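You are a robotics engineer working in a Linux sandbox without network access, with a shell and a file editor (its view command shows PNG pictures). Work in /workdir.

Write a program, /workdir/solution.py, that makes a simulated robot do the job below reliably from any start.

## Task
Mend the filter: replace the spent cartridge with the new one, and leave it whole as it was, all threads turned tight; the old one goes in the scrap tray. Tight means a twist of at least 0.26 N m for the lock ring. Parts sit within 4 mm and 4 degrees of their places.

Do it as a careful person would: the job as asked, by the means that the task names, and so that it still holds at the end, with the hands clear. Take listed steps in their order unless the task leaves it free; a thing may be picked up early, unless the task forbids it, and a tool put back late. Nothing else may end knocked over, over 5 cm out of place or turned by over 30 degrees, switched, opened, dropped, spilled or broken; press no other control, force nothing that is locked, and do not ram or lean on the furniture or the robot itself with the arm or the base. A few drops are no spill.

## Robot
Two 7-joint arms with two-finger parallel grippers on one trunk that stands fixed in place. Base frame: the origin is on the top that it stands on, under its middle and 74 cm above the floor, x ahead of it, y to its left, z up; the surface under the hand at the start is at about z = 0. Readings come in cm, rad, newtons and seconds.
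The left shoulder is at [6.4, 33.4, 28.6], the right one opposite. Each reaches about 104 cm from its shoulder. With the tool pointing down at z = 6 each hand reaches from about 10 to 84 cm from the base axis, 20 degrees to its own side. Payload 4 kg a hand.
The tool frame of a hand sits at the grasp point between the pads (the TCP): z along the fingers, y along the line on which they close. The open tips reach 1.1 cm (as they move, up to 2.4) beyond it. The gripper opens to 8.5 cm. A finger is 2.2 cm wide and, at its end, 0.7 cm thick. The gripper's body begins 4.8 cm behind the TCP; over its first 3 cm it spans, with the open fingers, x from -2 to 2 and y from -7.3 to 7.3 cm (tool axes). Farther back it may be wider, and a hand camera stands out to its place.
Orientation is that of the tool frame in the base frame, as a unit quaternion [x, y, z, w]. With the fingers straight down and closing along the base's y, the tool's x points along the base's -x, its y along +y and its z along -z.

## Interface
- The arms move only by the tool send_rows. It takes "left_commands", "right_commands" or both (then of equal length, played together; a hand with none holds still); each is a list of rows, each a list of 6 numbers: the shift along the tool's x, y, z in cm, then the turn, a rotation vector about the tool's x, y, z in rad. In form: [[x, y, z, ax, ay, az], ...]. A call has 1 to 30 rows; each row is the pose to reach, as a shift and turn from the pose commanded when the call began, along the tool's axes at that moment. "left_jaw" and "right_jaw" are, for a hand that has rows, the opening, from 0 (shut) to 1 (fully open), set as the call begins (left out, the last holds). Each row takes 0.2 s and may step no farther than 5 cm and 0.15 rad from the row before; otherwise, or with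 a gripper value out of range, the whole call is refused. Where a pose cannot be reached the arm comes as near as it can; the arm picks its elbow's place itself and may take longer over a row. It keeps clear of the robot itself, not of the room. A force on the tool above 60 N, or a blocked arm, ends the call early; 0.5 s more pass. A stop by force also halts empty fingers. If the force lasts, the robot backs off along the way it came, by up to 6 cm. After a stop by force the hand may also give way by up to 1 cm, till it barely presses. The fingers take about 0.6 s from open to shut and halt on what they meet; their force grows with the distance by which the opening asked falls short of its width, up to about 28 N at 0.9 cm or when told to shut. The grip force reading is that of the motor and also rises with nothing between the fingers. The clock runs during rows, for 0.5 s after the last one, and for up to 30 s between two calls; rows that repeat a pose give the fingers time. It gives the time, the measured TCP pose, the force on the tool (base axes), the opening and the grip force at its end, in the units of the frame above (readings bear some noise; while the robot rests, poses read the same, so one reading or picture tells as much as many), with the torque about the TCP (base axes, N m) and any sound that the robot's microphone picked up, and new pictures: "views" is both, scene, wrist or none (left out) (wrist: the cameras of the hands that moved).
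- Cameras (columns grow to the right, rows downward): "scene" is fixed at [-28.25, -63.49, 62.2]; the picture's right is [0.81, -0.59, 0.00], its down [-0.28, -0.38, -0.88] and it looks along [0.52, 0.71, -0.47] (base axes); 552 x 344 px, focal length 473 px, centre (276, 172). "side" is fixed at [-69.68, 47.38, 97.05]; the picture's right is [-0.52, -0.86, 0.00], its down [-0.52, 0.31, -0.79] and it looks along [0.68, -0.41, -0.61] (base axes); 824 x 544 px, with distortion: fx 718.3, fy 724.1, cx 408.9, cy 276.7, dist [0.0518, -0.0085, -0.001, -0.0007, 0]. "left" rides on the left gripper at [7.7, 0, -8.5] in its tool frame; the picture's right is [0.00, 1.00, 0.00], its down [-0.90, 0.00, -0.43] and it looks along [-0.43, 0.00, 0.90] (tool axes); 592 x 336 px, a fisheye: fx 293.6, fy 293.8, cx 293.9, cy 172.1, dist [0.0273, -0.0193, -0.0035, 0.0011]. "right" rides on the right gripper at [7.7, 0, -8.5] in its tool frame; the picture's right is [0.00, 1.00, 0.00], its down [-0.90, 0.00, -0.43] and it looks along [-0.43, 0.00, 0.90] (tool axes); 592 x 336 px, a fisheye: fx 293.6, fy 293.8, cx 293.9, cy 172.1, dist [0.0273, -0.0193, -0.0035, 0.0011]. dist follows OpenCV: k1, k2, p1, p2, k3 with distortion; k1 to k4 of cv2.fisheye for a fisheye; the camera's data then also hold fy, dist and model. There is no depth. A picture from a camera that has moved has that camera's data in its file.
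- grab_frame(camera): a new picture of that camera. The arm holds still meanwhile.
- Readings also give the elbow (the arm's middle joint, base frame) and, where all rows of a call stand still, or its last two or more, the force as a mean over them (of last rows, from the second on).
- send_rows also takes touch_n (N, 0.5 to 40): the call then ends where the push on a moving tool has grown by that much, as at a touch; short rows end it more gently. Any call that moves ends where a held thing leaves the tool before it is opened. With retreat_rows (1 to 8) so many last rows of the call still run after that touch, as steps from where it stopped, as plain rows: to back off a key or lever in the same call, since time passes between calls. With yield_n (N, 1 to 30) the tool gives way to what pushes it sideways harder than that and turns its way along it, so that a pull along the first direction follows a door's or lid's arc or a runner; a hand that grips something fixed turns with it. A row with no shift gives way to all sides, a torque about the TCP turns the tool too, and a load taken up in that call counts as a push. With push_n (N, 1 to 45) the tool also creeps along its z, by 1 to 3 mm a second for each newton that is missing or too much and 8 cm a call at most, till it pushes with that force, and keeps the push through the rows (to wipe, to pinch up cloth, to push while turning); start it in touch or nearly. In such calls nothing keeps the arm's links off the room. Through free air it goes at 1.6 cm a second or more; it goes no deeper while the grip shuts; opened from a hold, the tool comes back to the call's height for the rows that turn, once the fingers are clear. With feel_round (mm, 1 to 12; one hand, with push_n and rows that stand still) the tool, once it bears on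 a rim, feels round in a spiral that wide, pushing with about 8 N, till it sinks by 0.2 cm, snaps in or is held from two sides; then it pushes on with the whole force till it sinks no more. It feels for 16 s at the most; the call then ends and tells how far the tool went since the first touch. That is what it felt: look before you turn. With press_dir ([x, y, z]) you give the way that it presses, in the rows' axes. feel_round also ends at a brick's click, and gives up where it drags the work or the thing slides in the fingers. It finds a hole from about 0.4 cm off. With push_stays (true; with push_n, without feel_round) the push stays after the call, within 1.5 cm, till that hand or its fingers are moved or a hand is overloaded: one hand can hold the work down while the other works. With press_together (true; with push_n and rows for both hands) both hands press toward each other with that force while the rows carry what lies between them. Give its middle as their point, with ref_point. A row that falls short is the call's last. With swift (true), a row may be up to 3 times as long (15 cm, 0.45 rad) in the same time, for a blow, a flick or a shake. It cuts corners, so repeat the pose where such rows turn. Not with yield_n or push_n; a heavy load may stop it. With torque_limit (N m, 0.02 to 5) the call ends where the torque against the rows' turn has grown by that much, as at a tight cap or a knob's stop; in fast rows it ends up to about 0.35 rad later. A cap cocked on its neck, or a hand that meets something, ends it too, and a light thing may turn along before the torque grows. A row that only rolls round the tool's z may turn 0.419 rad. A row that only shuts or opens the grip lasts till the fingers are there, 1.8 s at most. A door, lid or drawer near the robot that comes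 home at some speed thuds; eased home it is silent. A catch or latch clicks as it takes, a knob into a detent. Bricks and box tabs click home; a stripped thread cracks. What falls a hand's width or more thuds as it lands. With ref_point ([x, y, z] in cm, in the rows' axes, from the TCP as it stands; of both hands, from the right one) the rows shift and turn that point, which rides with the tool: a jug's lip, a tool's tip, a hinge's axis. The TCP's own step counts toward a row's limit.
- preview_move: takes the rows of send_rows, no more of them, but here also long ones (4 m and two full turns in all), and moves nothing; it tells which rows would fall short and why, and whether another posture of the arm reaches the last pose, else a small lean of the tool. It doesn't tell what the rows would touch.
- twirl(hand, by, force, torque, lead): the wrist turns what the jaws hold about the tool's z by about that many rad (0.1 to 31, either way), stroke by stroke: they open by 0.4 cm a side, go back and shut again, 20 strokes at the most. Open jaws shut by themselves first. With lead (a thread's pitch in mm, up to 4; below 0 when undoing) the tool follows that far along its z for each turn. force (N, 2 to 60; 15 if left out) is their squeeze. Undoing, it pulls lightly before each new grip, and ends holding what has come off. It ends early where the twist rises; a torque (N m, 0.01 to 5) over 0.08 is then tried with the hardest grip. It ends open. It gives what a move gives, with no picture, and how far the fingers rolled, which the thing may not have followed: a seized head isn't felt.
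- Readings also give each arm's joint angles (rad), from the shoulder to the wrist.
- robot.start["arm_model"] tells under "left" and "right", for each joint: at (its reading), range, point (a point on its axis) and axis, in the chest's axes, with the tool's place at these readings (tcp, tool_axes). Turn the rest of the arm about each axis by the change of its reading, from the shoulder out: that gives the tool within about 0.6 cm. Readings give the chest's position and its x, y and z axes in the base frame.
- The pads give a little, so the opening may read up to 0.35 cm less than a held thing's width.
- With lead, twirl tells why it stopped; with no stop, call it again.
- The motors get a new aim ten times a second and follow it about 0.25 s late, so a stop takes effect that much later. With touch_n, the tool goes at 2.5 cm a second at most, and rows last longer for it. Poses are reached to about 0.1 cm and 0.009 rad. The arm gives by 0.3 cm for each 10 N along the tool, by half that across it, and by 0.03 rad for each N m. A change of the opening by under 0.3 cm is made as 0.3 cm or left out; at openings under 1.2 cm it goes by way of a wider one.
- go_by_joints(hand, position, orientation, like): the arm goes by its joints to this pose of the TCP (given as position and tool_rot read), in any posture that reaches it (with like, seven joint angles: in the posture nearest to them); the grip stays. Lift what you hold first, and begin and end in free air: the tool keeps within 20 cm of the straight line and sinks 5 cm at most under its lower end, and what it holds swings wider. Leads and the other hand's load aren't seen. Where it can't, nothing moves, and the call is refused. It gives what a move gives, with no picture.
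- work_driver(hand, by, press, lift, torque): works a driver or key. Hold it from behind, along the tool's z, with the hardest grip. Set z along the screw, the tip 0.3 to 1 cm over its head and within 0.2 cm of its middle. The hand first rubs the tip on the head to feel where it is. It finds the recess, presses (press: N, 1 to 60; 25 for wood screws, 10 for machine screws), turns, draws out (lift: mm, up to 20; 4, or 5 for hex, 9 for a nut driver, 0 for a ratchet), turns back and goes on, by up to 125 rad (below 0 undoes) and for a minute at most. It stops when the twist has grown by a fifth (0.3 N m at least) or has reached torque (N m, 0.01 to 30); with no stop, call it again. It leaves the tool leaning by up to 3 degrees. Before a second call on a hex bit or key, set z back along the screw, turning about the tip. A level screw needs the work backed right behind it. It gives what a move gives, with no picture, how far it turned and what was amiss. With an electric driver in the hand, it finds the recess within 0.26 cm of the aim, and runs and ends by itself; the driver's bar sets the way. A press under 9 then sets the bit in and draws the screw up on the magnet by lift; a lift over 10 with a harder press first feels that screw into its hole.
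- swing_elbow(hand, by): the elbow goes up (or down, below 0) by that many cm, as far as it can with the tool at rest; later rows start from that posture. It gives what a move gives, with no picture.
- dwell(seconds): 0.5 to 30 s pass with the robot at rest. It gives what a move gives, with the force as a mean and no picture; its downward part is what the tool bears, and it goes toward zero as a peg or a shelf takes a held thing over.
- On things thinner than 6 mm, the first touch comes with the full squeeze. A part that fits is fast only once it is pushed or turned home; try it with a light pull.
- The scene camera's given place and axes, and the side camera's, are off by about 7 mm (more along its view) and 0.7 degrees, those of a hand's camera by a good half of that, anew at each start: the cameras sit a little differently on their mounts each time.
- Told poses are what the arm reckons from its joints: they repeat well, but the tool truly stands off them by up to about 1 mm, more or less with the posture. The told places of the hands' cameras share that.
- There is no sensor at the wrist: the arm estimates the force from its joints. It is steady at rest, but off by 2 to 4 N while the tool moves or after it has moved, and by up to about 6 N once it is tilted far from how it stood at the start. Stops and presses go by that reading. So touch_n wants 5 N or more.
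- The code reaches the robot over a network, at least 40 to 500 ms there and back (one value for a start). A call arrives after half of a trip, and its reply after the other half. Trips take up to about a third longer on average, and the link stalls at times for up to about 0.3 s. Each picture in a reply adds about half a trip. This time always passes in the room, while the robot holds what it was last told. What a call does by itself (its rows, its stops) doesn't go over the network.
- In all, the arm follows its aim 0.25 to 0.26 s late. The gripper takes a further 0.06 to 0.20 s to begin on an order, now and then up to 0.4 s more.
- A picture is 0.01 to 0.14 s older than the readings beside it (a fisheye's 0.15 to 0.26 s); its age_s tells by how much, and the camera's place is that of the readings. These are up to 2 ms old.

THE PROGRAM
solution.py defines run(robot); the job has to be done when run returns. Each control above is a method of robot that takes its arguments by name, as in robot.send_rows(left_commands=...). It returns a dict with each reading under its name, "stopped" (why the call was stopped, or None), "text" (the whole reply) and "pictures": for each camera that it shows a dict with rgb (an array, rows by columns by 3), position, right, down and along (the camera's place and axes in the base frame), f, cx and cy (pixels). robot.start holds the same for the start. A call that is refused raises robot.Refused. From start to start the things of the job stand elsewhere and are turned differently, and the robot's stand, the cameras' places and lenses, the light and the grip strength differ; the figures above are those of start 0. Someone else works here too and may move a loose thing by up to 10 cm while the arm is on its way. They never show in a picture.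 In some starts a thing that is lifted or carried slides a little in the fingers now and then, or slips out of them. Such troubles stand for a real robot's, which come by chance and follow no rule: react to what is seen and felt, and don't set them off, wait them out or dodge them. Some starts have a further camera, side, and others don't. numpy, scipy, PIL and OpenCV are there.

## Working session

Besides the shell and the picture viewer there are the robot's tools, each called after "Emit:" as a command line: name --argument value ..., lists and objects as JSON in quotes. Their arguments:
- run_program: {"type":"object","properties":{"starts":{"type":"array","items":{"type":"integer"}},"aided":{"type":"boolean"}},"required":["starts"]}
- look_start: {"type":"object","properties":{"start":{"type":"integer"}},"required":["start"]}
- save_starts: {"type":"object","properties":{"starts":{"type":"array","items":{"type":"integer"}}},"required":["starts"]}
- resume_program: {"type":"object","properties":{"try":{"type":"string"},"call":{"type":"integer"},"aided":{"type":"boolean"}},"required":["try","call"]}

Start 0 reads:
time: 0.0
left_position: [31.37, 20.72, 40.31]
left_tool_rot: [0.0, 1.0, -0.001, -0.001]
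left_contact_force: [0.0, 0.0, 0.0]
left_torque: [0.0, 0.0, 0.0]
left_width: 8.53
left_finger_force: 0.0
left_joint angles: [0.815, -0.091, 0.33, 1.634, 0.028, 1.595, 2.656]
left_elbow: [3.89, 36.01, 70.48]
right_position: [37.19, -6.03, 42.53]
right_tool_rot: [0.0, 1.0, 0.0, 0.001]
right_contact_force: [0.0, 0.0, 0.0]
right_torque: [0.0, 0.0, 0.0]
right_width: 8.53
right_finger_force: 0.0
right_joint angles: [0.691, 0.241, -0.026, 1.201, 0.007, 1.698, 2.426]
right_elbow: [14.09, -27.0, 69.4]
chest position: [-0.01, 0.0, 28.57]
chest axes: [[1.0, 0.0004, 0.0], [-0.0004, 1.0, 0.0], [0.0, 0.0, 1.0]]
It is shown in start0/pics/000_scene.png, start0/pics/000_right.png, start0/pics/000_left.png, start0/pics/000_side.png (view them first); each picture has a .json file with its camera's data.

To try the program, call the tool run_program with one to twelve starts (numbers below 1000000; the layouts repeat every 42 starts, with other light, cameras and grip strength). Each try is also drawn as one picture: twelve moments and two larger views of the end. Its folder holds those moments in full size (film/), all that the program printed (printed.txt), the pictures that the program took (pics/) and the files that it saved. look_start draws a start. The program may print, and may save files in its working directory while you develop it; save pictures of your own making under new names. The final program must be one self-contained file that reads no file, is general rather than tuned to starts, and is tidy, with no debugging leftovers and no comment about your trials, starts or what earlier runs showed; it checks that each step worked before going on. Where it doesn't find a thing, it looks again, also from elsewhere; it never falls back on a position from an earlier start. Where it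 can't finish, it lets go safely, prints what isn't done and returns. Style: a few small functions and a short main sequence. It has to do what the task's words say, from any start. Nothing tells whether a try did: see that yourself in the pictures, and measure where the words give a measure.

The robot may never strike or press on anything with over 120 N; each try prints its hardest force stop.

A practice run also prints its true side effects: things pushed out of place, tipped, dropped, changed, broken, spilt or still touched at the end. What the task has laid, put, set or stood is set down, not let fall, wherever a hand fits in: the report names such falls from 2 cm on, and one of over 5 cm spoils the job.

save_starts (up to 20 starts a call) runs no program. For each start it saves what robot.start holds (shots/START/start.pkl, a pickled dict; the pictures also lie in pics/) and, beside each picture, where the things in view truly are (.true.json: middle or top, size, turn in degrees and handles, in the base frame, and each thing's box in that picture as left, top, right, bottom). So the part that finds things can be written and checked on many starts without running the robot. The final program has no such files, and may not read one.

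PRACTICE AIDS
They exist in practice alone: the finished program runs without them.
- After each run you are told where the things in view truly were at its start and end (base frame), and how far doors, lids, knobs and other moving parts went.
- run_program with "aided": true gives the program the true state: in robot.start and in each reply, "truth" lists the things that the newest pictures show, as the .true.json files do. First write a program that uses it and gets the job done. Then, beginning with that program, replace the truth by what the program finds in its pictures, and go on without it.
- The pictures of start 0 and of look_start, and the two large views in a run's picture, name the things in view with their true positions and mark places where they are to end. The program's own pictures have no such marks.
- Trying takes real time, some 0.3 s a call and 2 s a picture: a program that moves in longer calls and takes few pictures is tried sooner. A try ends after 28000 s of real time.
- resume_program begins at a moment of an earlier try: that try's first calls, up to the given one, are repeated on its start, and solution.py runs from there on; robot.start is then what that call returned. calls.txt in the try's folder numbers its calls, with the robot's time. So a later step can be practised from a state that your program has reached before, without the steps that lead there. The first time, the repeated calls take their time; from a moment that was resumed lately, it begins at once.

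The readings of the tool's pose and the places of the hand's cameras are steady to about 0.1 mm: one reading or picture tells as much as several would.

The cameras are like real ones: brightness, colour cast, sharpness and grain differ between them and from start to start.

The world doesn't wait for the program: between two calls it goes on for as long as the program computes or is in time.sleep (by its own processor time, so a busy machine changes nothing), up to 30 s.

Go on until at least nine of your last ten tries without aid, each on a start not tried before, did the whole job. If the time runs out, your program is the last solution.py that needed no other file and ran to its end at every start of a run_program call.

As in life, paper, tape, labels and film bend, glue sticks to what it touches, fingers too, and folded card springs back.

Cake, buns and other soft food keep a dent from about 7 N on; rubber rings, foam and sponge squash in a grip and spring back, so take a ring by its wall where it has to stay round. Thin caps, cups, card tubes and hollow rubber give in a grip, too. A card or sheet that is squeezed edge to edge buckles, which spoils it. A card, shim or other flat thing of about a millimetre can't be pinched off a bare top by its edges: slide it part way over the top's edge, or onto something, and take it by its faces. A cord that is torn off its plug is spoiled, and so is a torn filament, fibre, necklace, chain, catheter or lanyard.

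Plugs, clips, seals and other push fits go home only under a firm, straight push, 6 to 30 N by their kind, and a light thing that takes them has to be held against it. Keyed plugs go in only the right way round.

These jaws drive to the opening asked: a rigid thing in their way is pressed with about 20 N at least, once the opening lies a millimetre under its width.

```bash
cd /workdir; ls -laR . | head -50; cat start0/pics/*.json; nproc; free -g; python3 -c "import cv2, scipy, numpy; print(cv2.__version__, scipy.__version__, numpy.__version__)"; pip list 2>/dev/null | head -50
```

```text
.:
total 16
drwxr-xr-x  4 agent agent 4096 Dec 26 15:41 .
drwxr-xr-x 22 root  root  4096 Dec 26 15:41 ..
drwxr-xr-x  2 agent agent 4096 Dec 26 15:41 pics
drwxr-xr-x  3 agent agent 4096 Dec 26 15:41 start0

./pics:
total 8
drwxr-xr-x 2 agent agent 4096 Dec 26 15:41 .
drwxr-xr-x 4 agent agent 4096 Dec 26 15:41 ..

./start0:
total 12
drwxr-xr-x 3 agent agent 4096 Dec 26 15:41 .
drwxr-xr-x 4 agent agent 4096 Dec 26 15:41 ..
drwxr-xr-x 2 agent agent 4096 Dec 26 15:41 pics

./start0/pics:
total 1548
drwxr-xr-x 2 agent agent   4096 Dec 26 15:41 .
drwxr-xr-x 3 agent agent   4096 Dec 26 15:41 ..
-rw-r--r-- 1 agent agent    268 Jan  1  1970 000_left.json
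-rw-r--r-- 1 agent agent 319290 Jan  1  1970 000_left.png
-rw-r--r-- 1 agent agent    271 Jan  1  1970 000_right.json
-rw-r--r-- 1 agent agent 311765 Jan  1  1970 000_right.png
-rw-r--r-- 1 agent agent    196 Jan  1  1970 000_scene.json
-rw-r--r-- 1 agent agent 301389 Jan  1  1970 000_scene.png
-rw-r--r-- 1 agent agent    276 Jan  1  1970 000_side.json
-rw-r--r-- 1 agent agent 621300 Jan  1  1970 000_side.png
{"position": [23.62, 20.77, 48.73], "right": [-0.0004, 1.0, -0.002], "down": [0.9034, 0.0012, 0.4288], "along": [0.4288, -0.0016, -0.9034], "f": 293.6, "cx": 293.9, "cy": 172.1, "fy": 293.8, "dist": [0.0273, -0.0193, -0.0035, 0.0011], "model": "fisheye", "age_s": 0.2}{"position": [29.55, -6.14, 51.01], "right": [-0.0005, 1.0, -0.0008], "down": [0.9025, 0.0008, 0.4307], "along": [0.4307, -0.0005, -0.9025], "f": 293.6, "cx": 293.9, "cy": 172.1, "fy": 293.8, "dist": [0.0273, -0.0193, -0.0035, 0.0011], "model": "fisheye", "age_s": 0.183}{"position": [-28.25, -63.49, 62.2], "right": [0.8078, -0.5894, 0.0], "down": [-0.2751, -0.3771, -0.8844], "along": [0.5212, 0.7144, -0.4668], "f": 472.6, "cx": 276.0, "cy": 172.0, "age_s": 0.108}{"position": [-69.68, 47.38, 97.05], "right": [-0.5161, -0.8565, 0.0], "down": [-0.5209, 0.3139, -0.7938], "along": [0.6799, -0.4097, -0.6082], "f": 718.3, "cx": 408.9, "cy": 276.7, "fy": 724.1, "dist": [0.0518, -0.0085, -0.001, -0.0007, 0], "model": "radial", "age_s": 0.099}2
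               total        used        free      shared  buff/cache   available
Mem:               3           0           3           0           0           3
Swap:              0           0           0
4.12.0 1.16.1 2.3.5
```

View /workdir/start0/pics/000_scene.png

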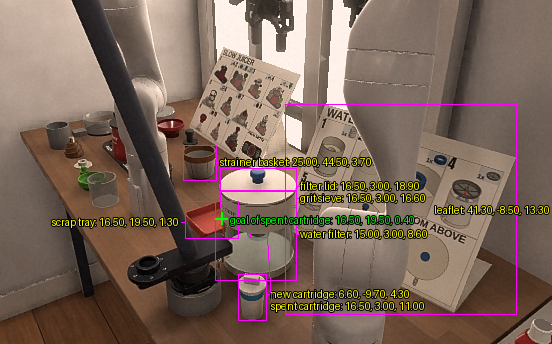

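View /workdir/start0/pics/000_side.png

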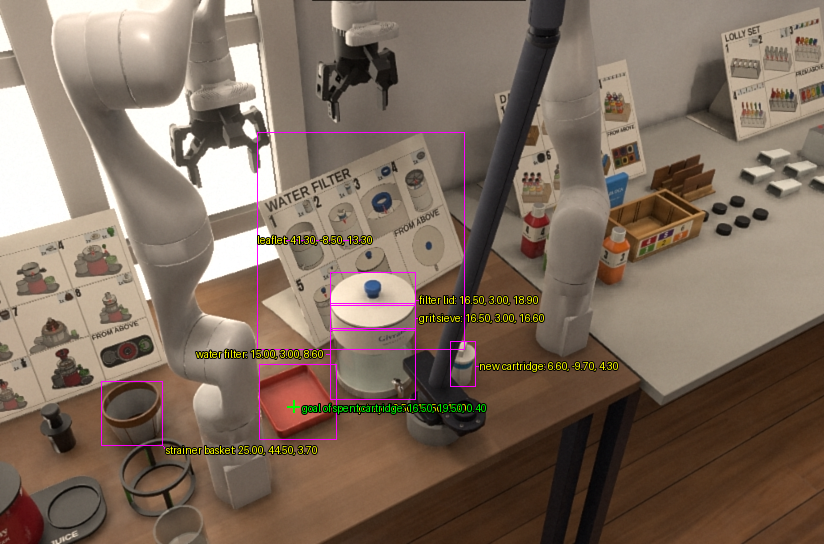

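View /workdir/start0/pics/000_right.png

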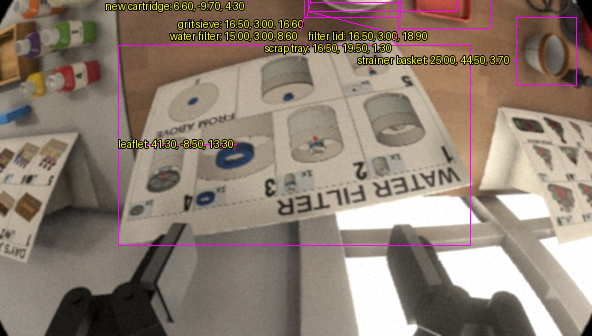

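View /workdir/start0/pics/000_left.png

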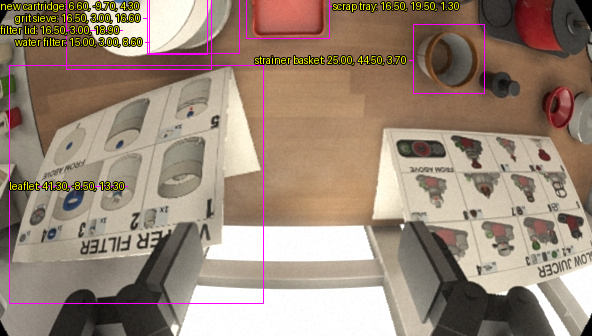

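Emit:
save_starts --starts '[0,1,2,3,4,5,6,7,8,9,10,11,12,13,14,15,16,17,18,19]'

```text
shots/0: start.pkl, pics/000_scene.true.json, pics/000_right.true.json, pics/000_left.true.json, pics/000_side.true.json
shots/1: start.pkl, pics/000_scene.true.json, pics/000_right.true.json, pics/000_left.true.json, pics/000_side.true.json
shots/2: start.pkl, pics/000_scene.true.json, pics/000_right.true.json, pics/000_left.true.json, pics/000_side.true.json
shots/3: start.pkl, pics/000_scene.true.json, pics/000_right.true.json, pics/000_left.true.json, pics/000_side.true.json
shots/4: start.pkl, pics/000_scene.true.json, pics/000_right.true.json, pics/000_left.true.json, pics/000_side.true.json
shots/5: start.pkl, pics/000_scene.true.json, pics/000_right.true.json, pics/000_left.true.json, pics/000_side.true.json
shots/6: start.pkl, pics/000_scene.true.json, pics/000_right.true.json, pics/000_left.true.json, pics/000_side.true.json
shots/7: start.pkl, pics/000_scene.true.json, pics/000_right.true.json, pics/000_left.true.json, pics/000_side.true.json
shots/8: start.pkl, pics/000_scene.true.json, pics/000_right.true.json, pics/000_left.true.json, pics/000_side.true.json
shots/9: start.pkl, pics/000_scene.true.json, pics/000_right.true.json, pics/000_left.true.json, pics/000_side.true.json
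shots/10: start.pkl, pics/000_scene.true.json, pics/000_right.true.json, pics/000_left.true.json, pics/000_side.true.json
shots/11: start.pkl, pics/000_scene.true.json, pics/000_right.true.json, pics/000_left.true.json, pics/000_side.true.json
shots/12: start.pkl, pics/000_scene.true.json, pics/000_right.true.json, pics/000_left.true.json, pics/000_side.true.json
shots/13: start.pkl, pics/000_scene.true.json, pics/000_right.true.json, pics/000_left.true.json, pics/000_side.true.json
shots/14: start.pkl, pics/000_scene.true.json, pics/000_right.true.json, pics/000_left.true.json, pics/000_side.true.json
shots/15: start.pkl, pics/000_scene.true.json, pics/000_right.true.json, pics/000_left.true.json, pics/000_side.true.json
shots/16: start.pkl, pics/000_scene.true.json, pics/000_right.true.json, pics/000_left.true.json, pics/000_side.true.json
shots/17: start.pkl, pics/000_scene.true.json, pics/000_right.true.json, pics/000_left.true.json, pics/000_side.true.json
shots/18: start.pkl, pics/000_scene.true.json, pics/000_right.true.json, pics/000_left.true.json, pics/000_side.true.json
shots/19: start.pkl, pics/000_scene.true.json, pics/000_right.true.json, pics/000_left.true.json, pics/000_side.true.json
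```

Emit:
save_starts --starts '[20,21,22,23,24,25,26,27,28,29,30,31,32,33,34,35,36,37,38,39]'

```text
shots/20: start.pkl, pics/000_scene.true.json, pics/000_right.true.json, pics/000_left.true.json, pics/000_side.true.json
shots/21: start.pkl, pics/000_scene.true.json, pics/000_right.true.json, pics/000_left.true.json, pics/000_side.true.json
shots/22: start.pkl, pics/000_scene.true.json, pics/000_right.true.json, pics/000_left.true.json, pics/000_side.true.json
shots/23: start.pkl, pics/000_scene.true.json, pics/000_right.true.json, pics/000_left.true.json, pics/000_side.true.json
shots/24: start.pkl, pics/000_scene.true.json, pics/000_right.true.json, pics/000_left.true.json, pics/000_side.true.json
shots/25: start.pkl, pics/000_scene.true.json, pics/000_right.true.json, pics/000_left.true.json, pics/000_side.true.json
shots/26: start.pkl, pics/000_scene.true.json, pics/000_right.true.json, pics/000_left.true.json, pics/000_side.true.json
shots/27: start.pkl, pics/000_scene.true.json, pics/000_right.true.json, pics/000_left.true.json, pics/000_side.true.json
shots/28: start.pkl, pics/000_scene.true.json, pics/000_right.true.json, pics/000_left.true.json, pics/000_side.true.json
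shots/29: start.pkl, pics/000_scene.true.json, pics/000_right.true.json, pics/000_left.true.json, pics/000_side.true.json
shots/30: start.pkl, pics/000_scene.true.json, pics/000_right.true.json, pics/000_left.true.json, pics/000_side.true.json
shots/31: start.pkl, pics/000_scene.true.json, pics/000_right.true.json, pics/000_left.true.json, pics/000_side.true.json
shots/32: start.pkl, pics/000_scene.true.json, pics/000_right.true.json, pics/000_left.true.json, pics/000_side.true.json
shots/33: start.pkl, pics/000_scene.true.json, pics/000_right.true.json, pics/000_left.true.json, pics/000_side.true.json
shots/34: start.pkl, pics/000_scene.true.json, pics/000_right.true.json, pics/000_left.true.json, pics/000_side.true.json
shots/35: start.pkl, pics/000_scene.true.json, pics/000_right.true.json, pics/000_left.true.json, pics/000_side.true.json
shots/36: start.pkl, pics/000_scene.true.json, pics/000_right.true.json, pics/000_left.true.json, pics/000_side.true.json
shots/37: start.pkl, pics/000_scene.true.json, pics/000_right.true.json, pics/000_left.true.json, pics/000_side.true.json
shots/38: start.pkl, pics/000_scene.true.json, pics/000_right.true.json, pics/000_left.true.json, pics/000_side.true.json
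shots/39: start.pkl, pics/000_scene.true.json, pics/000_right.true.json, pics/000_left.true.json, pics/000_side.true.json
```

Emit:
save_starts --starts '[40,41,42,43]'

```text
shots/40: start.pkl, pics/000_scene.true.json, pics/000_right.true.json, pics/000_left.true.json, pics/000_side.true.json
shots/41: start.pkl, pics/000_scene.true.json, pics/000_right.true.json, pics/000_left.true.json, pics/000_side.true.json
shots/42: start.pkl, pics/000_scene.true.json, pics/000_right.true.json, pics/000_left.true.json, pics/000_side.true.json
shots/43: start.pkl, pics/000_scene.true.json, pics/000_right.true.json, pics/000_left.true.json, pics/000_side.true.json
```

```bash
cd /workdir; ls -R shots/0; cat shots/0/pics/000_scene.true.json; echo; python3 -c "
import pickle
d=pickle.load(open('shots/0/start.pkl','rb'))
for k,v in d.items():
    if k=='pictures':
        for c,p in v.items(): print(c,{a:(b if a!='rgb' else b.shape) for a,b in p.items()})
    else: print(k,repr(v))
"
```

```text
shots/0:
pics
start.pkl

shots/0/pics:
000_left.json
000_left.png
000_left.true.json
000_right.json
000_right.png
000_right.true.json
000_scene.json
000_scene.png
000_scene.true.json
000_side.json
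000_side.png
000_side.true.json
{"time_s": 0.0, "things": [{"name": "new cartridge", "centre": [6.6, -9.7, 4.3], "size": [4.9, 4.9, 8.6], "yaw": 129.0, "tilt": 0, "foot_top_z": [0.0, 8.6], "box": [238, 274, 266, 320]}, {"name": "grit sieve", "centre": [16.5, 3.0, 16.6], "size": [14.8, 14.8, 2.0], "yaw": -90.0, "tilt": 0, "foot_top_z": [15.6, 17.6], "box": [220, 190, 296, 207]}, {"name": "filter lid", "centre": [16.5, 3.0, 18.9], "size": [14.8, 14.8, 4.0], "yaw": -90.0, "tilt": 0, "foot_top_z": [16.9, 20.9], "box": [220, 168, 296, 205]}, {"name": "spent cartridge", "centre": [16.5, 3.0, 11.0], "size": [4.9, 4.9, 8.6], "yaw": -90.0, "tilt": 0, "foot_top_z": [6.7, 15.3], "box": [250, 233, 267, 237]}, {"name": "scrap", "top": [16.5, 19.5, 0.4], "size": [10.4, 12.4], "yaw": -90.0}, {"name": "leaflet", "centre": [41.3, -8.5, 13.3], "size": [42.0, 19.3, 26.5], "yaw": -78.0, "tilt": 0, "foot_top_z": [0.0, 26.5], "box": [285, 104, 516, 314]}, {"name": "water filter", "centre": [15.0, 3.0, 8.6], "size": [14.8, 17.8, 17.2], "yaw": -90.0, "tilt": 0, "foot_top_z": [0.0, 17.2], "box": [215, 191, 296, 280]}, {"name": "scrap tray", "centre": [16.5, 19.5, 1.3], "size": [11.0, 13.0, 2.5], "yaw": -90.0, "tilt": 0, "foot_top_z": [0.0, 2.5], "box": [185, 201, 238, 238]}, {"name": "strainer basket", "centre": [25.0, 44.5, 3.7], "size": [9.0, 8.8, 7.3], "yaw": -90.0, "tilt": 0, "foot_top_z": [0.0, 7.3], "box": [183, 145, 216, 180]}]}
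stopped None
text 'time: 0.0\nleft_position: [31.37, 20.72, 40.31]\nleft_tool_rot: [0.0, 1.0, -0.001, -0.001]\nleft_contact_force: [0.0, 0.0, 0.0]\nleft_torque: [0.0, 0.0, 0.0]\nleft_width: 8.53\nleft_finger_force: 0.0\nleft_joint angles: [0.815, -0.091, 0.33, 1.634, 0.028, 1.595, 2.656]\nleft_elbow: [3.89, 36.01, 70.48]\nright_position: [37.19, -6.03, 42.53]\nright_tool_rot: [0.0, 1.0, 0.0, 0.001]\nright_contact_force: [0.0, 0.0, 0.0]\nright_torque: [0.0, 0.0, 0.0]\nright_width: 8.53\nright_finger_force: 0.0\nright_joint angles: [0.691, 0.241, -0.026, 1.201, 0.007, 1.698, 2.426]\nright_elbow: [14.09, -27.0, 69.4]\nchest position: [-0.01, 0.0, 28.57]\nchest axes: [[1.0, 0.0004, 0.0], [-0.0004, 1.0, 0.0], [0.0, 0.0, 1.0]]'
time 0.0
left_position [31.37, 20.72, 40.31]
left_tool_rot [0.0, 1.0, -0.001, -0.001]
left_contact_force [0.0, 0.0, 0.0]
left_torque [0.0, 0.0, 0.0]
left_width 8.53
left_finger_force 0.0
left_joint angles [0.815, -0.091, 0.33, 1.634, 0.028, 1.595, 2.656]
left_elbow [3.89, 36.01, 70.48]
right_position [37.19, -6.03, 42.53]
right_tool_rot [0.0, 1.0, 0.0, 0.001]
right_contact_force [0.0, 0.0, 0.0]
right_torque [0.0, 0.0, 0.0]
right_width 8.53
right_finger_force 0.0
right_joint angles [0.691, 0.241, -0.026, 1.201, 0.007, 1.698, 2.426]
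right_elbow [14.09, -27.0, 69.4]
chest position [-0.01, 0.0, 28.57]
chest axes [[1.0, 0.0004, 0.0], [-0.0004, 1.0, 0.0], [0.0, 0.0, 1.0]]
scene {'position': array([-28.25, -63.49,  62.2 ]), 'right': array([ 0.8078, -0.5894,  0.    ]), 'down': array([-0.2751, -0.3771, -0.8844]), 'along': array([ 0.5212,  0.7144, -0.4668]), 'f': 472.6, 'cx': 276.0, 'cy': 172.0, 'age_s': 0.108, 'rgb': (344, 552, 3)}
right {'position': array([29.55, -6.14, 51.01]), 'right': array([-5.e-04,  1.e+00, -8.e-04]), 'down': array([9.025e-01, 8.000e-04, 4.307e-01]), 'along': array([ 4.307e-01, -5.000e-04, -9.025e-01]), 'f': 293.6, 'cx': 293.9, 'cy': 172.1, 'fy': 293.8, 'dist': array([ 0.0273, -0.0193, -0.0035,  0.0011]), 'model': 'fisheye', 'age_s': 0.183, 'rgb': (336, 592, 3)}
left {'position': array([23.62, 20.77, 48.73]), 'right': array([-4.e-04,  1.e+00, -2.e-03]), 'down': array([0.9034, 0.0012, 0.4288]), 'along': array([ 0.4288, -0.0016, -0.9034]), 'f': 293.6, 'cx': 293.9, 'cy': 172.1, 'fy': 293.8, 'dist': array([ 0.0273, -0.0193, -0.0035,  0.0011]), 'model': 'fisheye', 'age_s': 0.2, 'rgb': (336, 592, 3)}
side {'position': array([-69.68,  47.38,  97.05]), 'right': array([-0.5161, -0.8565,  0.    ]), 'down': array([-0.5209,  0.3139, -0.7938]), 'along': array([ 0.6799, -0.4097, -0.6082]), 'f': 718.3, 'cx': 408.9, 'cy': 276.7, 'fy': 724.1, 'dist': array([ 0.0518, -0.0085, -0.001 , -0.0007,  0.    ]), 'model': 'radial', 'age_s': 0.099, 'rgb': (544, 824, 3)}
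arm_model {'left': {'at': [0.81577, -0.09111, 0.33039, 1.63328, 0.0281, 1.59488, 2.65587], 'range': [[-3.05433, 3.05433], [-2.19911, 2.19911], [-3.05433, 3.05433], [0.03491, 2.53073], [-3.05433, 3.05433], [-2.04204, 2.04204], [-3.05433, 3.05433]], 'point': [[6.0, 33.0, -12.83], [6.39, 33.37, 0.0], [5.54, 35.2, 20.95], [3.93, 36.03, 41.92], [22.06, 25.73, 42.44], [31.42, 20.77, 42.69], [31.39, 20.74, 25.94]], 'axis': [[0.0, 0.0, -1.0], [0.7283, 0.6853, 0.0], [-0.0624, 0.0663, 0.9959], [0.4675, 0.8835, -0.0295], [0.884, -0.467, 0.0236], [0.4671, 0.8842, -0.0015], [-0.001, -0.0011, -1.0]], 'slides': [False, False, False, False, False, False, False], 'tcp': [31.38, 20.72, 11.74], 'tool_axes': [[-1.0, 0.0003, 0.001], [0.0003, 1.0, -0.0011], [-0.001, -0.0011, -1.0]]}, 'right': {'at': [0.69167, 0.24103, -0.02583, 1.20114, 0.00716, 1.69855, 2.42548], 'range': [[-3.05433, 3.05433], [-2.19911, 2.19911], [-3.05433, 3.05433], [0.03491, 2.53073], [-3.05433, 3.05433], [-2.04204, 2.04204], [-3.05433, 3.05433]], 'point': [[6.0, -33.0, -12.83], [6.34, -33.41, 0.0], [10.62, -30.7, 20.43], [14.06, -27.02, 40.87], [29.24, -12.97, 43.55], [37.15, -6.06, 44.91], [37.16, -6.05, 28.16]], 'axis': [[0.0, 0.0, 1.0], [-0.6379, 0.7701, 0.0], [-0.1838, -0.1522, -0.9711], [-0.657, 0.7539, 0.0062], [-0.7482, -0.651, -0.1284], [-0.6563, 0.7545, -0.0009], [-0.0013, 0.0, 1.0]], 'slides': [False, False, False, False, False, False, False], 'tcp': [37.18, -6.05, 13.96], 'tool_axes': [[-1.0, 0.0002, -0.0013], [0.0002, 1.0, 0.0], [0.0013, 0.0, -1.0]]}}
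```

```bash
cd /workdir; cat > tab.py <<'E'
import json,glob,pickle
for s in range(44):
    T={}
    for f in glob.glob(f'shots/{s}/pics/*.true.json'):
        for t in json.load(open(f))['things']: T[t['name']]=t
    d=pickle.load(open(f'shots/{s}/start.pkl','rb'))
    def g(n):
        t=T.get(n)
        if not t: return '-'
        return f"{t.get('centre',t.get('top'))} {t['size']} y{t['yaw']}"
    print(s,'lid',g('filter lid'),'| sv',T['grit sieve']['centre'][2] if 'grit sieve' in T else None,'| new',g('new cartridge'),'| tray',g('scrap tray'),'|leaf',g('leaflet'), [n for n in T if n not in('filter lid','grit sieve','new cartridge','scrap tray','leaflet','scrap','water filter','spent cartridge')], list(d['pictures']))
E
python3 tab.py
```

```text
0 lid [16.5, 3.0, 18.9] [14.8, 14.8, 4.0] y-90.0 | sv 16.6 | new [6.6, -9.7, 4.3] [4.9, 4.9, 8.6] y129.0 | tray [16.5, 19.5, 1.3] [11.0, 13.0, 2.5] y-90.0 |leaf [41.3, -8.5, 13.3] [42.0, 19.3, 26.5] y-78.0 ['strainer basket'] ['scene', 'right', 'left', 'side']
1 lid [16.5, 3.0, 18.9] [14.8, 14.8, 4.0] y-90.0 | sv 16.6 | new [5.4, -11.5, 4.3] [4.9, 4.9, 8.6] y-36.0 | tray [16.5, 19.5, 1.3] [11.0, 13.0, 2.5] y-90.0 |leaf [39.4, -12.1, 13.3] [42.0, 19.3, 26.5] y-83.0 ['strainer basket'] ['scene', 'right', 'left', 'side']
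2 lid [21.5, 3.0, 18.9] [14.8, 14.8, 4.0] y-90.0 | sv 16.6 | new [18.5, -11.5, 4.3] [4.9, 4.9, 8.6] y-39.0 | tray - |leaf [52.8, 57.0, 13.3] [42.0, 19.3, 26.5] y-90.0 ['strainer basket', 'pusher'] ['scene', 'right', 'left', 'side']
3 lid [21.5, 3.0, 18.9] [14.8, 14.8, 4.0] y-90.0 | sv 16.6 | new [17.2, -18.8, 4.3] [4.9, 4.9, 8.6] y-69.0 | tray [21.5, 19.5, 1.3] [11.0, 13.0, 2.5] y-90.0 |leaf [47.1, -11.8, 13.3] [42.0, 19.3, 26.5] y-73.0 ['strainer basket'] ['scene', 'right', 'left', 'side']
4 lid [16.5, 3.0, 18.9] [14.8, 14.8, 4.0] y-90.0 | sv 16.6 | new [9.4, -13.5, 4.3] [4.9, 4.9, 8.6] y35.0 | tray [16.5, 19.5, 1.3] [11.0, 13.0, 2.5] y-90.0 |leaf [45.2, -4.1, 13.3] [42.0, 19.3, 26.5] y-96.0 ['strainer basket'] ['scene', 'right', 'left', 'side']
5 lid [16.5, 3.0, 18.9] [14.8, 14.8, 4.0] y-90.0 | sv 16.6 | new [1.3, -12.5, 4.3] [4.9, 4.9, 8.6] y99.0 | tray [16.5, 19.5, 1.3] [11.0, 13.0, 2.5] y-90.0 |leaf [38.6, -10.0, 13.3] [42.0, 19.3, 26.5] y-89.0 ['strainer basket'] ['scene', 'right', 'left', 'side']
6 lid [16.5, 3.0, 18.9] [14.8, 14.8, 4.0] y-90.0 | sv 16.6 | new [14.5, -14.8, 4.3] [4.9, 4.9, 8.6] y150.0 | tray [16.5, 19.5, 1.3] [11.0, 13.0, 2.5] y-90.0 |leaf [47.9, 57.0, 13.3] [42.0, 19.3, 26.5] y-90.0 ['strainer basket'] ['scene', 'right', 'left', 'side']
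7 lid [16.5, 3.0, 18.9] [14.8, 14.8, 4.0] y-90.0 | sv 16.6 | new [4.4, -23.2, 4.3] [4.9, 4.9, 8.6] y-86.0 | tray [16.5, 19.5, 1.3] [11.0, 13.0, 2.5] y-90.0 |leaf [41.8, -9.8, 13.3] [42.0, 19.3, 26.5] y-100.0 [] ['scene', 'right', 'left', 'side']
8 lid [16.5, 3.0, 18.9] [14.8, 14.8, 4.0] y-90.0 | sv 16.6 | new [15.2, -10.9, 4.3] [4.9, 4.9, 8.6] y44.0 | tray [16.5, 19.5, 1.3] [11.0, 13.0, 2.5] y-90.0 |leaf [47.9, 57.0, 13.3] [42.0, 19.3, 26.5] y-90.0 ['strainer basket'] ['scene', 'right', 'left', 'side']
9 lid [16.5, 3.0, 18.9] [14.8, 14.8, 4.0] y-90.0 | sv 16.6 | new [13.2, -20.3, 4.3] [4.9, 4.9, 8.6] y-90.0 | tray [16.5, 19.5, 1.3] [11.0, 13.0, 2.5] y-90.0 |leaf [38.8, 0.6, 13.3] [42.0, 19.3, 26.5] y-97.0 [] ['scene', 'right', 'left', 'side']
10 lid [21.5, 3.0, 18.9] [14.8, 14.8, 4.0] y-90.0 | sv 16.6 | new [22.4, -17.8, 4.3] [4.9, 4.9, 8.6] y60.0 | tray [21.5, 19.5, 1.3] [11.0, 13.0, 2.5] y-90.0 |leaf [48.9, -12.7, 13.3] [42.0, 19.3, 26.5] y-80.0 ['strainer basket'] ['scene', 'right', 'left', 'side']
11 lid [16.5, 3.0, 18.9] [14.8, 14.8, 4.0] y-90.0 | sv 16.6 | new [12.8, -10.3, 4.3] [4.9, 4.9, 8.6] y25.0 | tray - |leaf [42.4, 3.8, 13.3] [42.0, 19.3, 26.5] y-90.0 [] ['scene', 'right', 'left', 'side']
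12 lid [16.5, 3.0, 18.9] [14.8, 14.8, 4.0] y-90.0 | sv 16.6 | new [14.0, -15.2, 4.3] [4.9, 4.9, 8.6] y-133.0 | tray - |leaf [44.0, -1.0, 13.3] [42.0, 19.3, 26.5] y-94.0 [] ['scene', 'right', 'left', 'side']
13 lid [16.5, 3.0, 18.9] [14.8, 14.8, 4.0] y-90.0 | sv 16.6 | new [11.1, -14.9, 4.3] [4.9, 4.9, 8.6] y-139.0 | tray [16.5, 19.5, 1.3] [11.0, 13.0, 2.5] y-90.0 |leaf [41.1, -2.8, 13.3] [42.0, 19.3, 26.5] y-96.0 [] ['scene', 'right', 'left', 'side']
14 lid [16.5, 3.0, 18.9] [14.8, 14.8, 4.0] y-90.0 | sv 16.6 | new [21.5, -13.7, 4.3] [4.9, 4.9, 8.6] y106.0 | tray [16.5, 19.5, 1.3] [11.0, 13.0, 2.5] y-90.0 |leaf [40.7, -4.8, 13.3] [42.0, 19.3, 26.5] y-79.0 ['strainer basket'] ['scene', 'right', 'left', 'side']
15 lid [16.5, 3.0, 18.9] [14.8, 14.8, 4.0] y-90.0 | sv 16.6 | new [17.1, -11.2, 4.3] [4.9, 4.9, 8.6] y-73.0 | tray - |leaf [47.9, 57.0, 13.3] [42.0, 19.3, 26.5] y-90.0 ['strainer basket'] ['scene', 'right', 'left', 'side']
16 lid [16.5, 3.0, 18.9] [14.8, 14.8, 4.0] y-90.0 | sv 16.6 | new [23.1, -14.9, 4.3] [4.9, 4.9, 8.6] y-19.0 | tray [16.5, 19.5, 1.3] [11.0, 13.0, 2.5] y-90.0 |leaf [40.0, -15.2, 13.3] [42.0, 19.3, 26.5] y-94.0 ['strainer basket'] ['scene', 'right', 'left', 'side']
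17 lid [16.5, 3.0, 18.9] [14.8, 14.8, 4.0] y-90.0 | sv 16.6 | new [11.9, -8.8, 4.3] [4.9, 4.9, 8.6] y97.0 | tray [16.5, 19.5, 1.3] [11.0, 13.0, 2.5] y-90.0 |leaf [47.9, 57.0, 13.3] [42.0, 19.3, 26.5] y-90.0 ['strainer basket'] ['scene', 'right', 'left', 'side']
18 lid [16.5, 3.0, 18.9] [14.8, 14.8, 4.0] y-90.0 | sv 16.6 | new [14.9, -11.9, 4.3] [4.9, 4.9, 8.6] y58.0 | tray [16.5, 19.5, 1.3] [11.0, 13.0, 2.5] y-90.0 |leaf [46.2, -13.7, 13.3] [42.0, 19.3, 26.5] y-94.0 ['strainer basket'] ['scene', 'right', 'left', 'side']
19 lid [16.5, 3.0, 18.9] [14.8, 14.8, 4.0] y-90.0 | sv 16.6 | new [12.8, -10.9, 4.3] [4.9, 4.9, 8.6] y117.0 | tray - |leaf [47.9, 57.0, 13.3] [42.0, 19.3, 26.5] y-90.0 ['strainer basket'] ['scene', 'right', 'left', 'side']
20 lid [16.5, 3.0, 18.9] [14.8, 14.8, 4.0] y-90.0 | sv 16.6 | new [22.1, -15.1, 4.3] [4.9, 4.9, 8.6] y-49.0 | tray [16.5, 19.5, 1.3] [11.0, 13.0, 2.5] y-90.0 |leaf [45.2, -9.2, 13.3] [42.0, 19.3, 26.5] y-90.0 [] ['scene', 'right', 'left', 'side']
21 lid [16.5, 3.0, 18.9] [14.8, 14.8, 4.0] y-90.0 | sv 16.6 | new [8.1, -9.7, 4.3] [4.9, 4.9, 8.6] y45.0 | tray - |leaf [47.9, 57.0, 13.3] [42.0, 19.3, 26.5] y-90.0 ['strainer basket', 'pusher'] ['scene', 'right', 'left', 'side']
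22 lid [16.5, 3.0, 18.9] [14.8, 14.8, 4.0] y-90.0 | sv 16.6 | new [8.7, -12.7, 4.3] [4.9, 4.9, 8.6] y80.0 | tray - |leaf [39.8, -3.6, 13.3] [42.0, 19.3, 26.5] y-81.0 [] ['scene', 'right', 'left', 'side']
23 lid [16.5, 3.0, 18.9] [14.8, 14.8, 4.0] y-90.0 | sv 16.6 | new [8.2, -10.9, 4.3] [4.9, 4.9, 8.6] y-59.0 | tray [16.5, 19.5, 1.3] [11.0, 13.0, 2.5] y-90.0 |leaf [47.8, 57.0, 13.3] [42.0, 19.3, 26.5] y-90.0 ['strainer basket', 'pusher'] ['scene', 'right', 'left', 'side']
24 lid [16.5, 3.0, 18.9] [14.8, 14.8, 4.0] y-90.0 | sv 16.6 | new [19.4, -16.9, 4.3] [4.9, 4.9, 8.6] y-165.0 | tray - |leaf [44.8, -7.1, 13.3] [42.0, 19.3, 26.5] y-99.0 [] ['scene', 'right', 'left', 'side']
25 lid [16.5, 3.0, 18.9] [14.8, 14.8, 4.0] y-90.0 | sv 16.6 | new [10.3, -13.4, 4.3] [4.9, 4.9, 8.6] y87.0 | tray [16.5, 19.5, 1.3] [11.0, 13.0, 2.5] y-90.0 |leaf [35.8, -4.2, 13.3] [42.0, 19.3, 26.5] y-92.0 [] ['scene', 'right', 'left', 'side']
26 lid [16.5, 3.0, 18.9] [14.8, 14.8, 4.0] y-90.0 | sv 16.6 | new [20.0, -20.4, 4.3] [4.9, 4.9, 8.6] y9.0 | tray [16.5, 19.5, 1.3] [11.0, 13.0, 2.5] y-90.0 |leaf [47.9, 57.0, 13.3] [42.0, 19.3, 26.5] y-90.0 ['strainer basket'] ['scene', 'right', 'left', 'side']
27 lid [16.5, 3.0, 18.9] [14.8, 14.8, 4.0] y-90.0 | sv 16.6 | new [15.3, -14.8, 4.3] [4.9, 4.9, 8.6] y82.0 | tray - |leaf [42.7, -8.8, 13.3] [42.0, 19.3, 26.5] y-105.0 [] ['scene', 'right', 'left', 'side']
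28 lid [16.5, 3.0, 18.9] [14.8, 14.8, 4.0] y-90.0 | sv 16.6 | new [1.0, -23.2, 4.3] [4.9, 4.9, 8.6] y32.0 | tray - |leaf [47.8, 57.0, 13.3] [42.0, 19.3, 26.5] y-90.0 ['strainer basket'] ['scene', 'right', 'left', 'side']
29 lid [21.5, 3.0, 18.9] [14.8, 14.8, 4.0] y-90.0 | sv 16.6 | new [7.2, -8.9, 4.3] [4.9, 4.9, 8.6] y-166.0 | tray [21.5, 19.5, 1.3] [11.0, 13.0, 2.5] y-90.0 |leaf [52.8, 57.0, 13.3] [42.0, 19.3, 26.5] y-90.0 ['strainer basket', 'wiper frame', 'pusher'] ['scene', 'right', 'left', 'side']
30 lid [21.5, 3.0, 18.9] [14.8, 14.8, 4.0] y-90.0 | sv 16.6 | new [17.2, -22.3, 4.3] [4.9, 4.9, 8.6] y-67.0 | tray [21.5, 19.5, 1.3] [11.0, 13.0, 2.5] y-90.0 |leaf [49.1, -0.1, 13.3] [42.0, 19.3, 26.5] y-93.0 [] ['scene', 'right', 'left', 'side']
31 lid [16.5, 3.0, 18.9] [14.8, 14.8, 4.0] y-90.0 | sv 16.6 | new [17.2, -21.9, 4.3] [4.9, 4.9, 8.6] y-161.0 | tray [16.5, 19.5, 1.3] [11.0, 13.0, 2.5] y-90.0 |leaf [47.8, 57.0, 13.3] [42.0, 19.3, 26.5] y-90.0 ['strainer basket'] ['scene', 'right', 'left', 'side']
32 lid [16.5, 3.0, 18.9] [14.8, 14.8, 4.0] y-90.0 | sv 16.6 | new [19.8, -9.7, 4.3] [4.9, 4.9, 8.6] y119.0 | tray [16.5, 19.5, 1.3] [11.0, 13.0, 2.5] y-90.0 |leaf [47.9, 57.0, 13.3] [42.0, 19.3, 26.5] y-90.0 ['strainer basket'] ['scene', 'right', 'left', 'side']
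33 lid [16.5, 3.0, 18.9] [14.8, 14.8, 4.0] y-90.0 | sv 16.6 | new [-0.4, -13.6, 4.3] [4.9, 4.9, 8.6] y-110.0 | tray - |leaf [44.1, 0.6, 13.3] [42.0, 19.3, 26.5] y-99.0 [] ['scene', 'right', 'left', 'side']
34 lid [21.5, 3.0, 18.9] [14.8, 14.8, 4.0] y-90.0 | sv 16.6 | new [12.1, -12.3, 4.3] [4.9, 4.9, 8.6] y105.0 | tray [21.5, 19.5, 1.3] [11.0, 13.0, 2.5] y-90.0 |leaf [47.1, -5.2, 13.3] [42.0, 19.3, 26.5] y-78.0 ['strainer basket'] ['scene', 'right', 'left', 'side']
35 lid [16.5, 3.0, 18.9] [14.8, 14.8, 4.0] y-90.0 | sv 16.6 | new [0.6, -16.2, 4.3] [4.9, 4.9, 8.6] y-44.0 | tray - |leaf [43.3, -0.2, 13.3] [42.0, 19.3, 26.5] y-88.0 [] ['scene', 'right', 'left', 'side']
36 lid [21.5, 3.0, 18.9] [14.8, 14.8, 4.0] y-90.0 | sv 16.6 | new [9.1, -14.8, 4.3] [4.9, 4.9, 8.6] y17.0 | tray [21.5, 19.5, 1.3] [11.0, 13.0, 2.5] y-90.0 |leaf [46.5, -4.8, 13.3] [42.0, 19.3, 26.5] y-96.0 ['strainer basket'] ['scene', 'right', 'left', 'side']
37 lid [16.5, 3.0, 18.9] [14.8, 14.8, 4.0] y-90.0 | sv 16.6 | new [13.4, -13.3, 4.3] [4.9, 4.9, 8.6] y-57.0 | tray - |leaf [44.8, -11.7, 13.3] [42.0, 19.3, 26.5] y-95.0 [] ['scene', 'right', 'left', 'side']
38 lid [21.5, 3.0, 18.9] [14.8, 14.8, 4.0] y-90.0 | sv 16.6 | new [4.6, -14.3, 4.3] [4.9, 4.9, 8.6] y88.0 | tray [21.5, 19.5, 1.3] [11.0, 13.0, 2.5] y-90.0 |leaf [47.1, -4.0, 13.3] [42.0, 19.3, 26.5] y-103.0 ['strainer basket'] ['scene', 'right', 'left', 'side']
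39 lid [16.5, 3.0, 18.9] [14.8, 14.8, 4.0] y-90.0 | sv 16.6 | new [5.7, -17.0, 4.3] [4.9, 4.9, 8.6] y-41.0 | tray [16.5, 19.5, 1.3] [11.0, 13.0, 2.5] y-90.0 |leaf [47.9, 57.0, 13.3] [42.0, 19.3, 26.5] y-90.0 ['strainer basket'] ['scene', 'right', 'left', 'side']
40 lid [16.5, 3.0, 18.9] [14.8, 14.8, 4.0] y-90.0 | sv 16.6 | new [7.3, -12.5, 4.3] [4.9, 4.9, 8.6] y158.0 | tray [16.5, 19.5, 1.3] [11.0, 13.0, 2.5] y-90.0 |leaf [37.2, -3.0, 13.3] [42.0, 19.3, 26.5] y-85.0 ['strainer basket'] ['scene', 'right', 'left', 'side']
41 lid [16.5, 3.0, 18.9] [14.8, 14.8, 4.0] y-90.0 | sv 16.6 | new [15.3, -15.1, 4.3] [4.9, 4.9, 8.6] y74.0 | tray - |leaf [40.4, -14.2, 13.3] [42.0, 19.3, 26.5] y-92.0 [] ['scene', 'right', 'left', 'side']
42 lid [16.5, 3.0, 18.9] [14.8, 14.8, 4.0] y-90.0 | sv 16.6 | new [6.6, -9.7, 4.3] [4.9, 4.9, 8.6] y129.0 | tray [16.5, 19.5, 1.3] [11.0, 13.0, 2.5] y-90.0 |leaf [41.3, -8.5, 13.3] [42.0, 19.3, 26.5] y-78.0 ['strainer basket'] ['scene', 'right', 'left', 'side']
43 lid [16.5, 3.0, 18.9] [14.8, 14.8, 4.0] y-90.0 | sv 16.6 | new [5.4, -11.5, 4.3] [4.9, 4.9, 8.6] y-36.0 | tray [16.5, 19.5, 1.3] [11.0, 13.0, 2.5] y-90.0 |leaf [39.4, -12.0, 13.3] [42.0, 19.3, 26.5] y-83.0 [] ['scene', 'right', 'left', 'side']
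```

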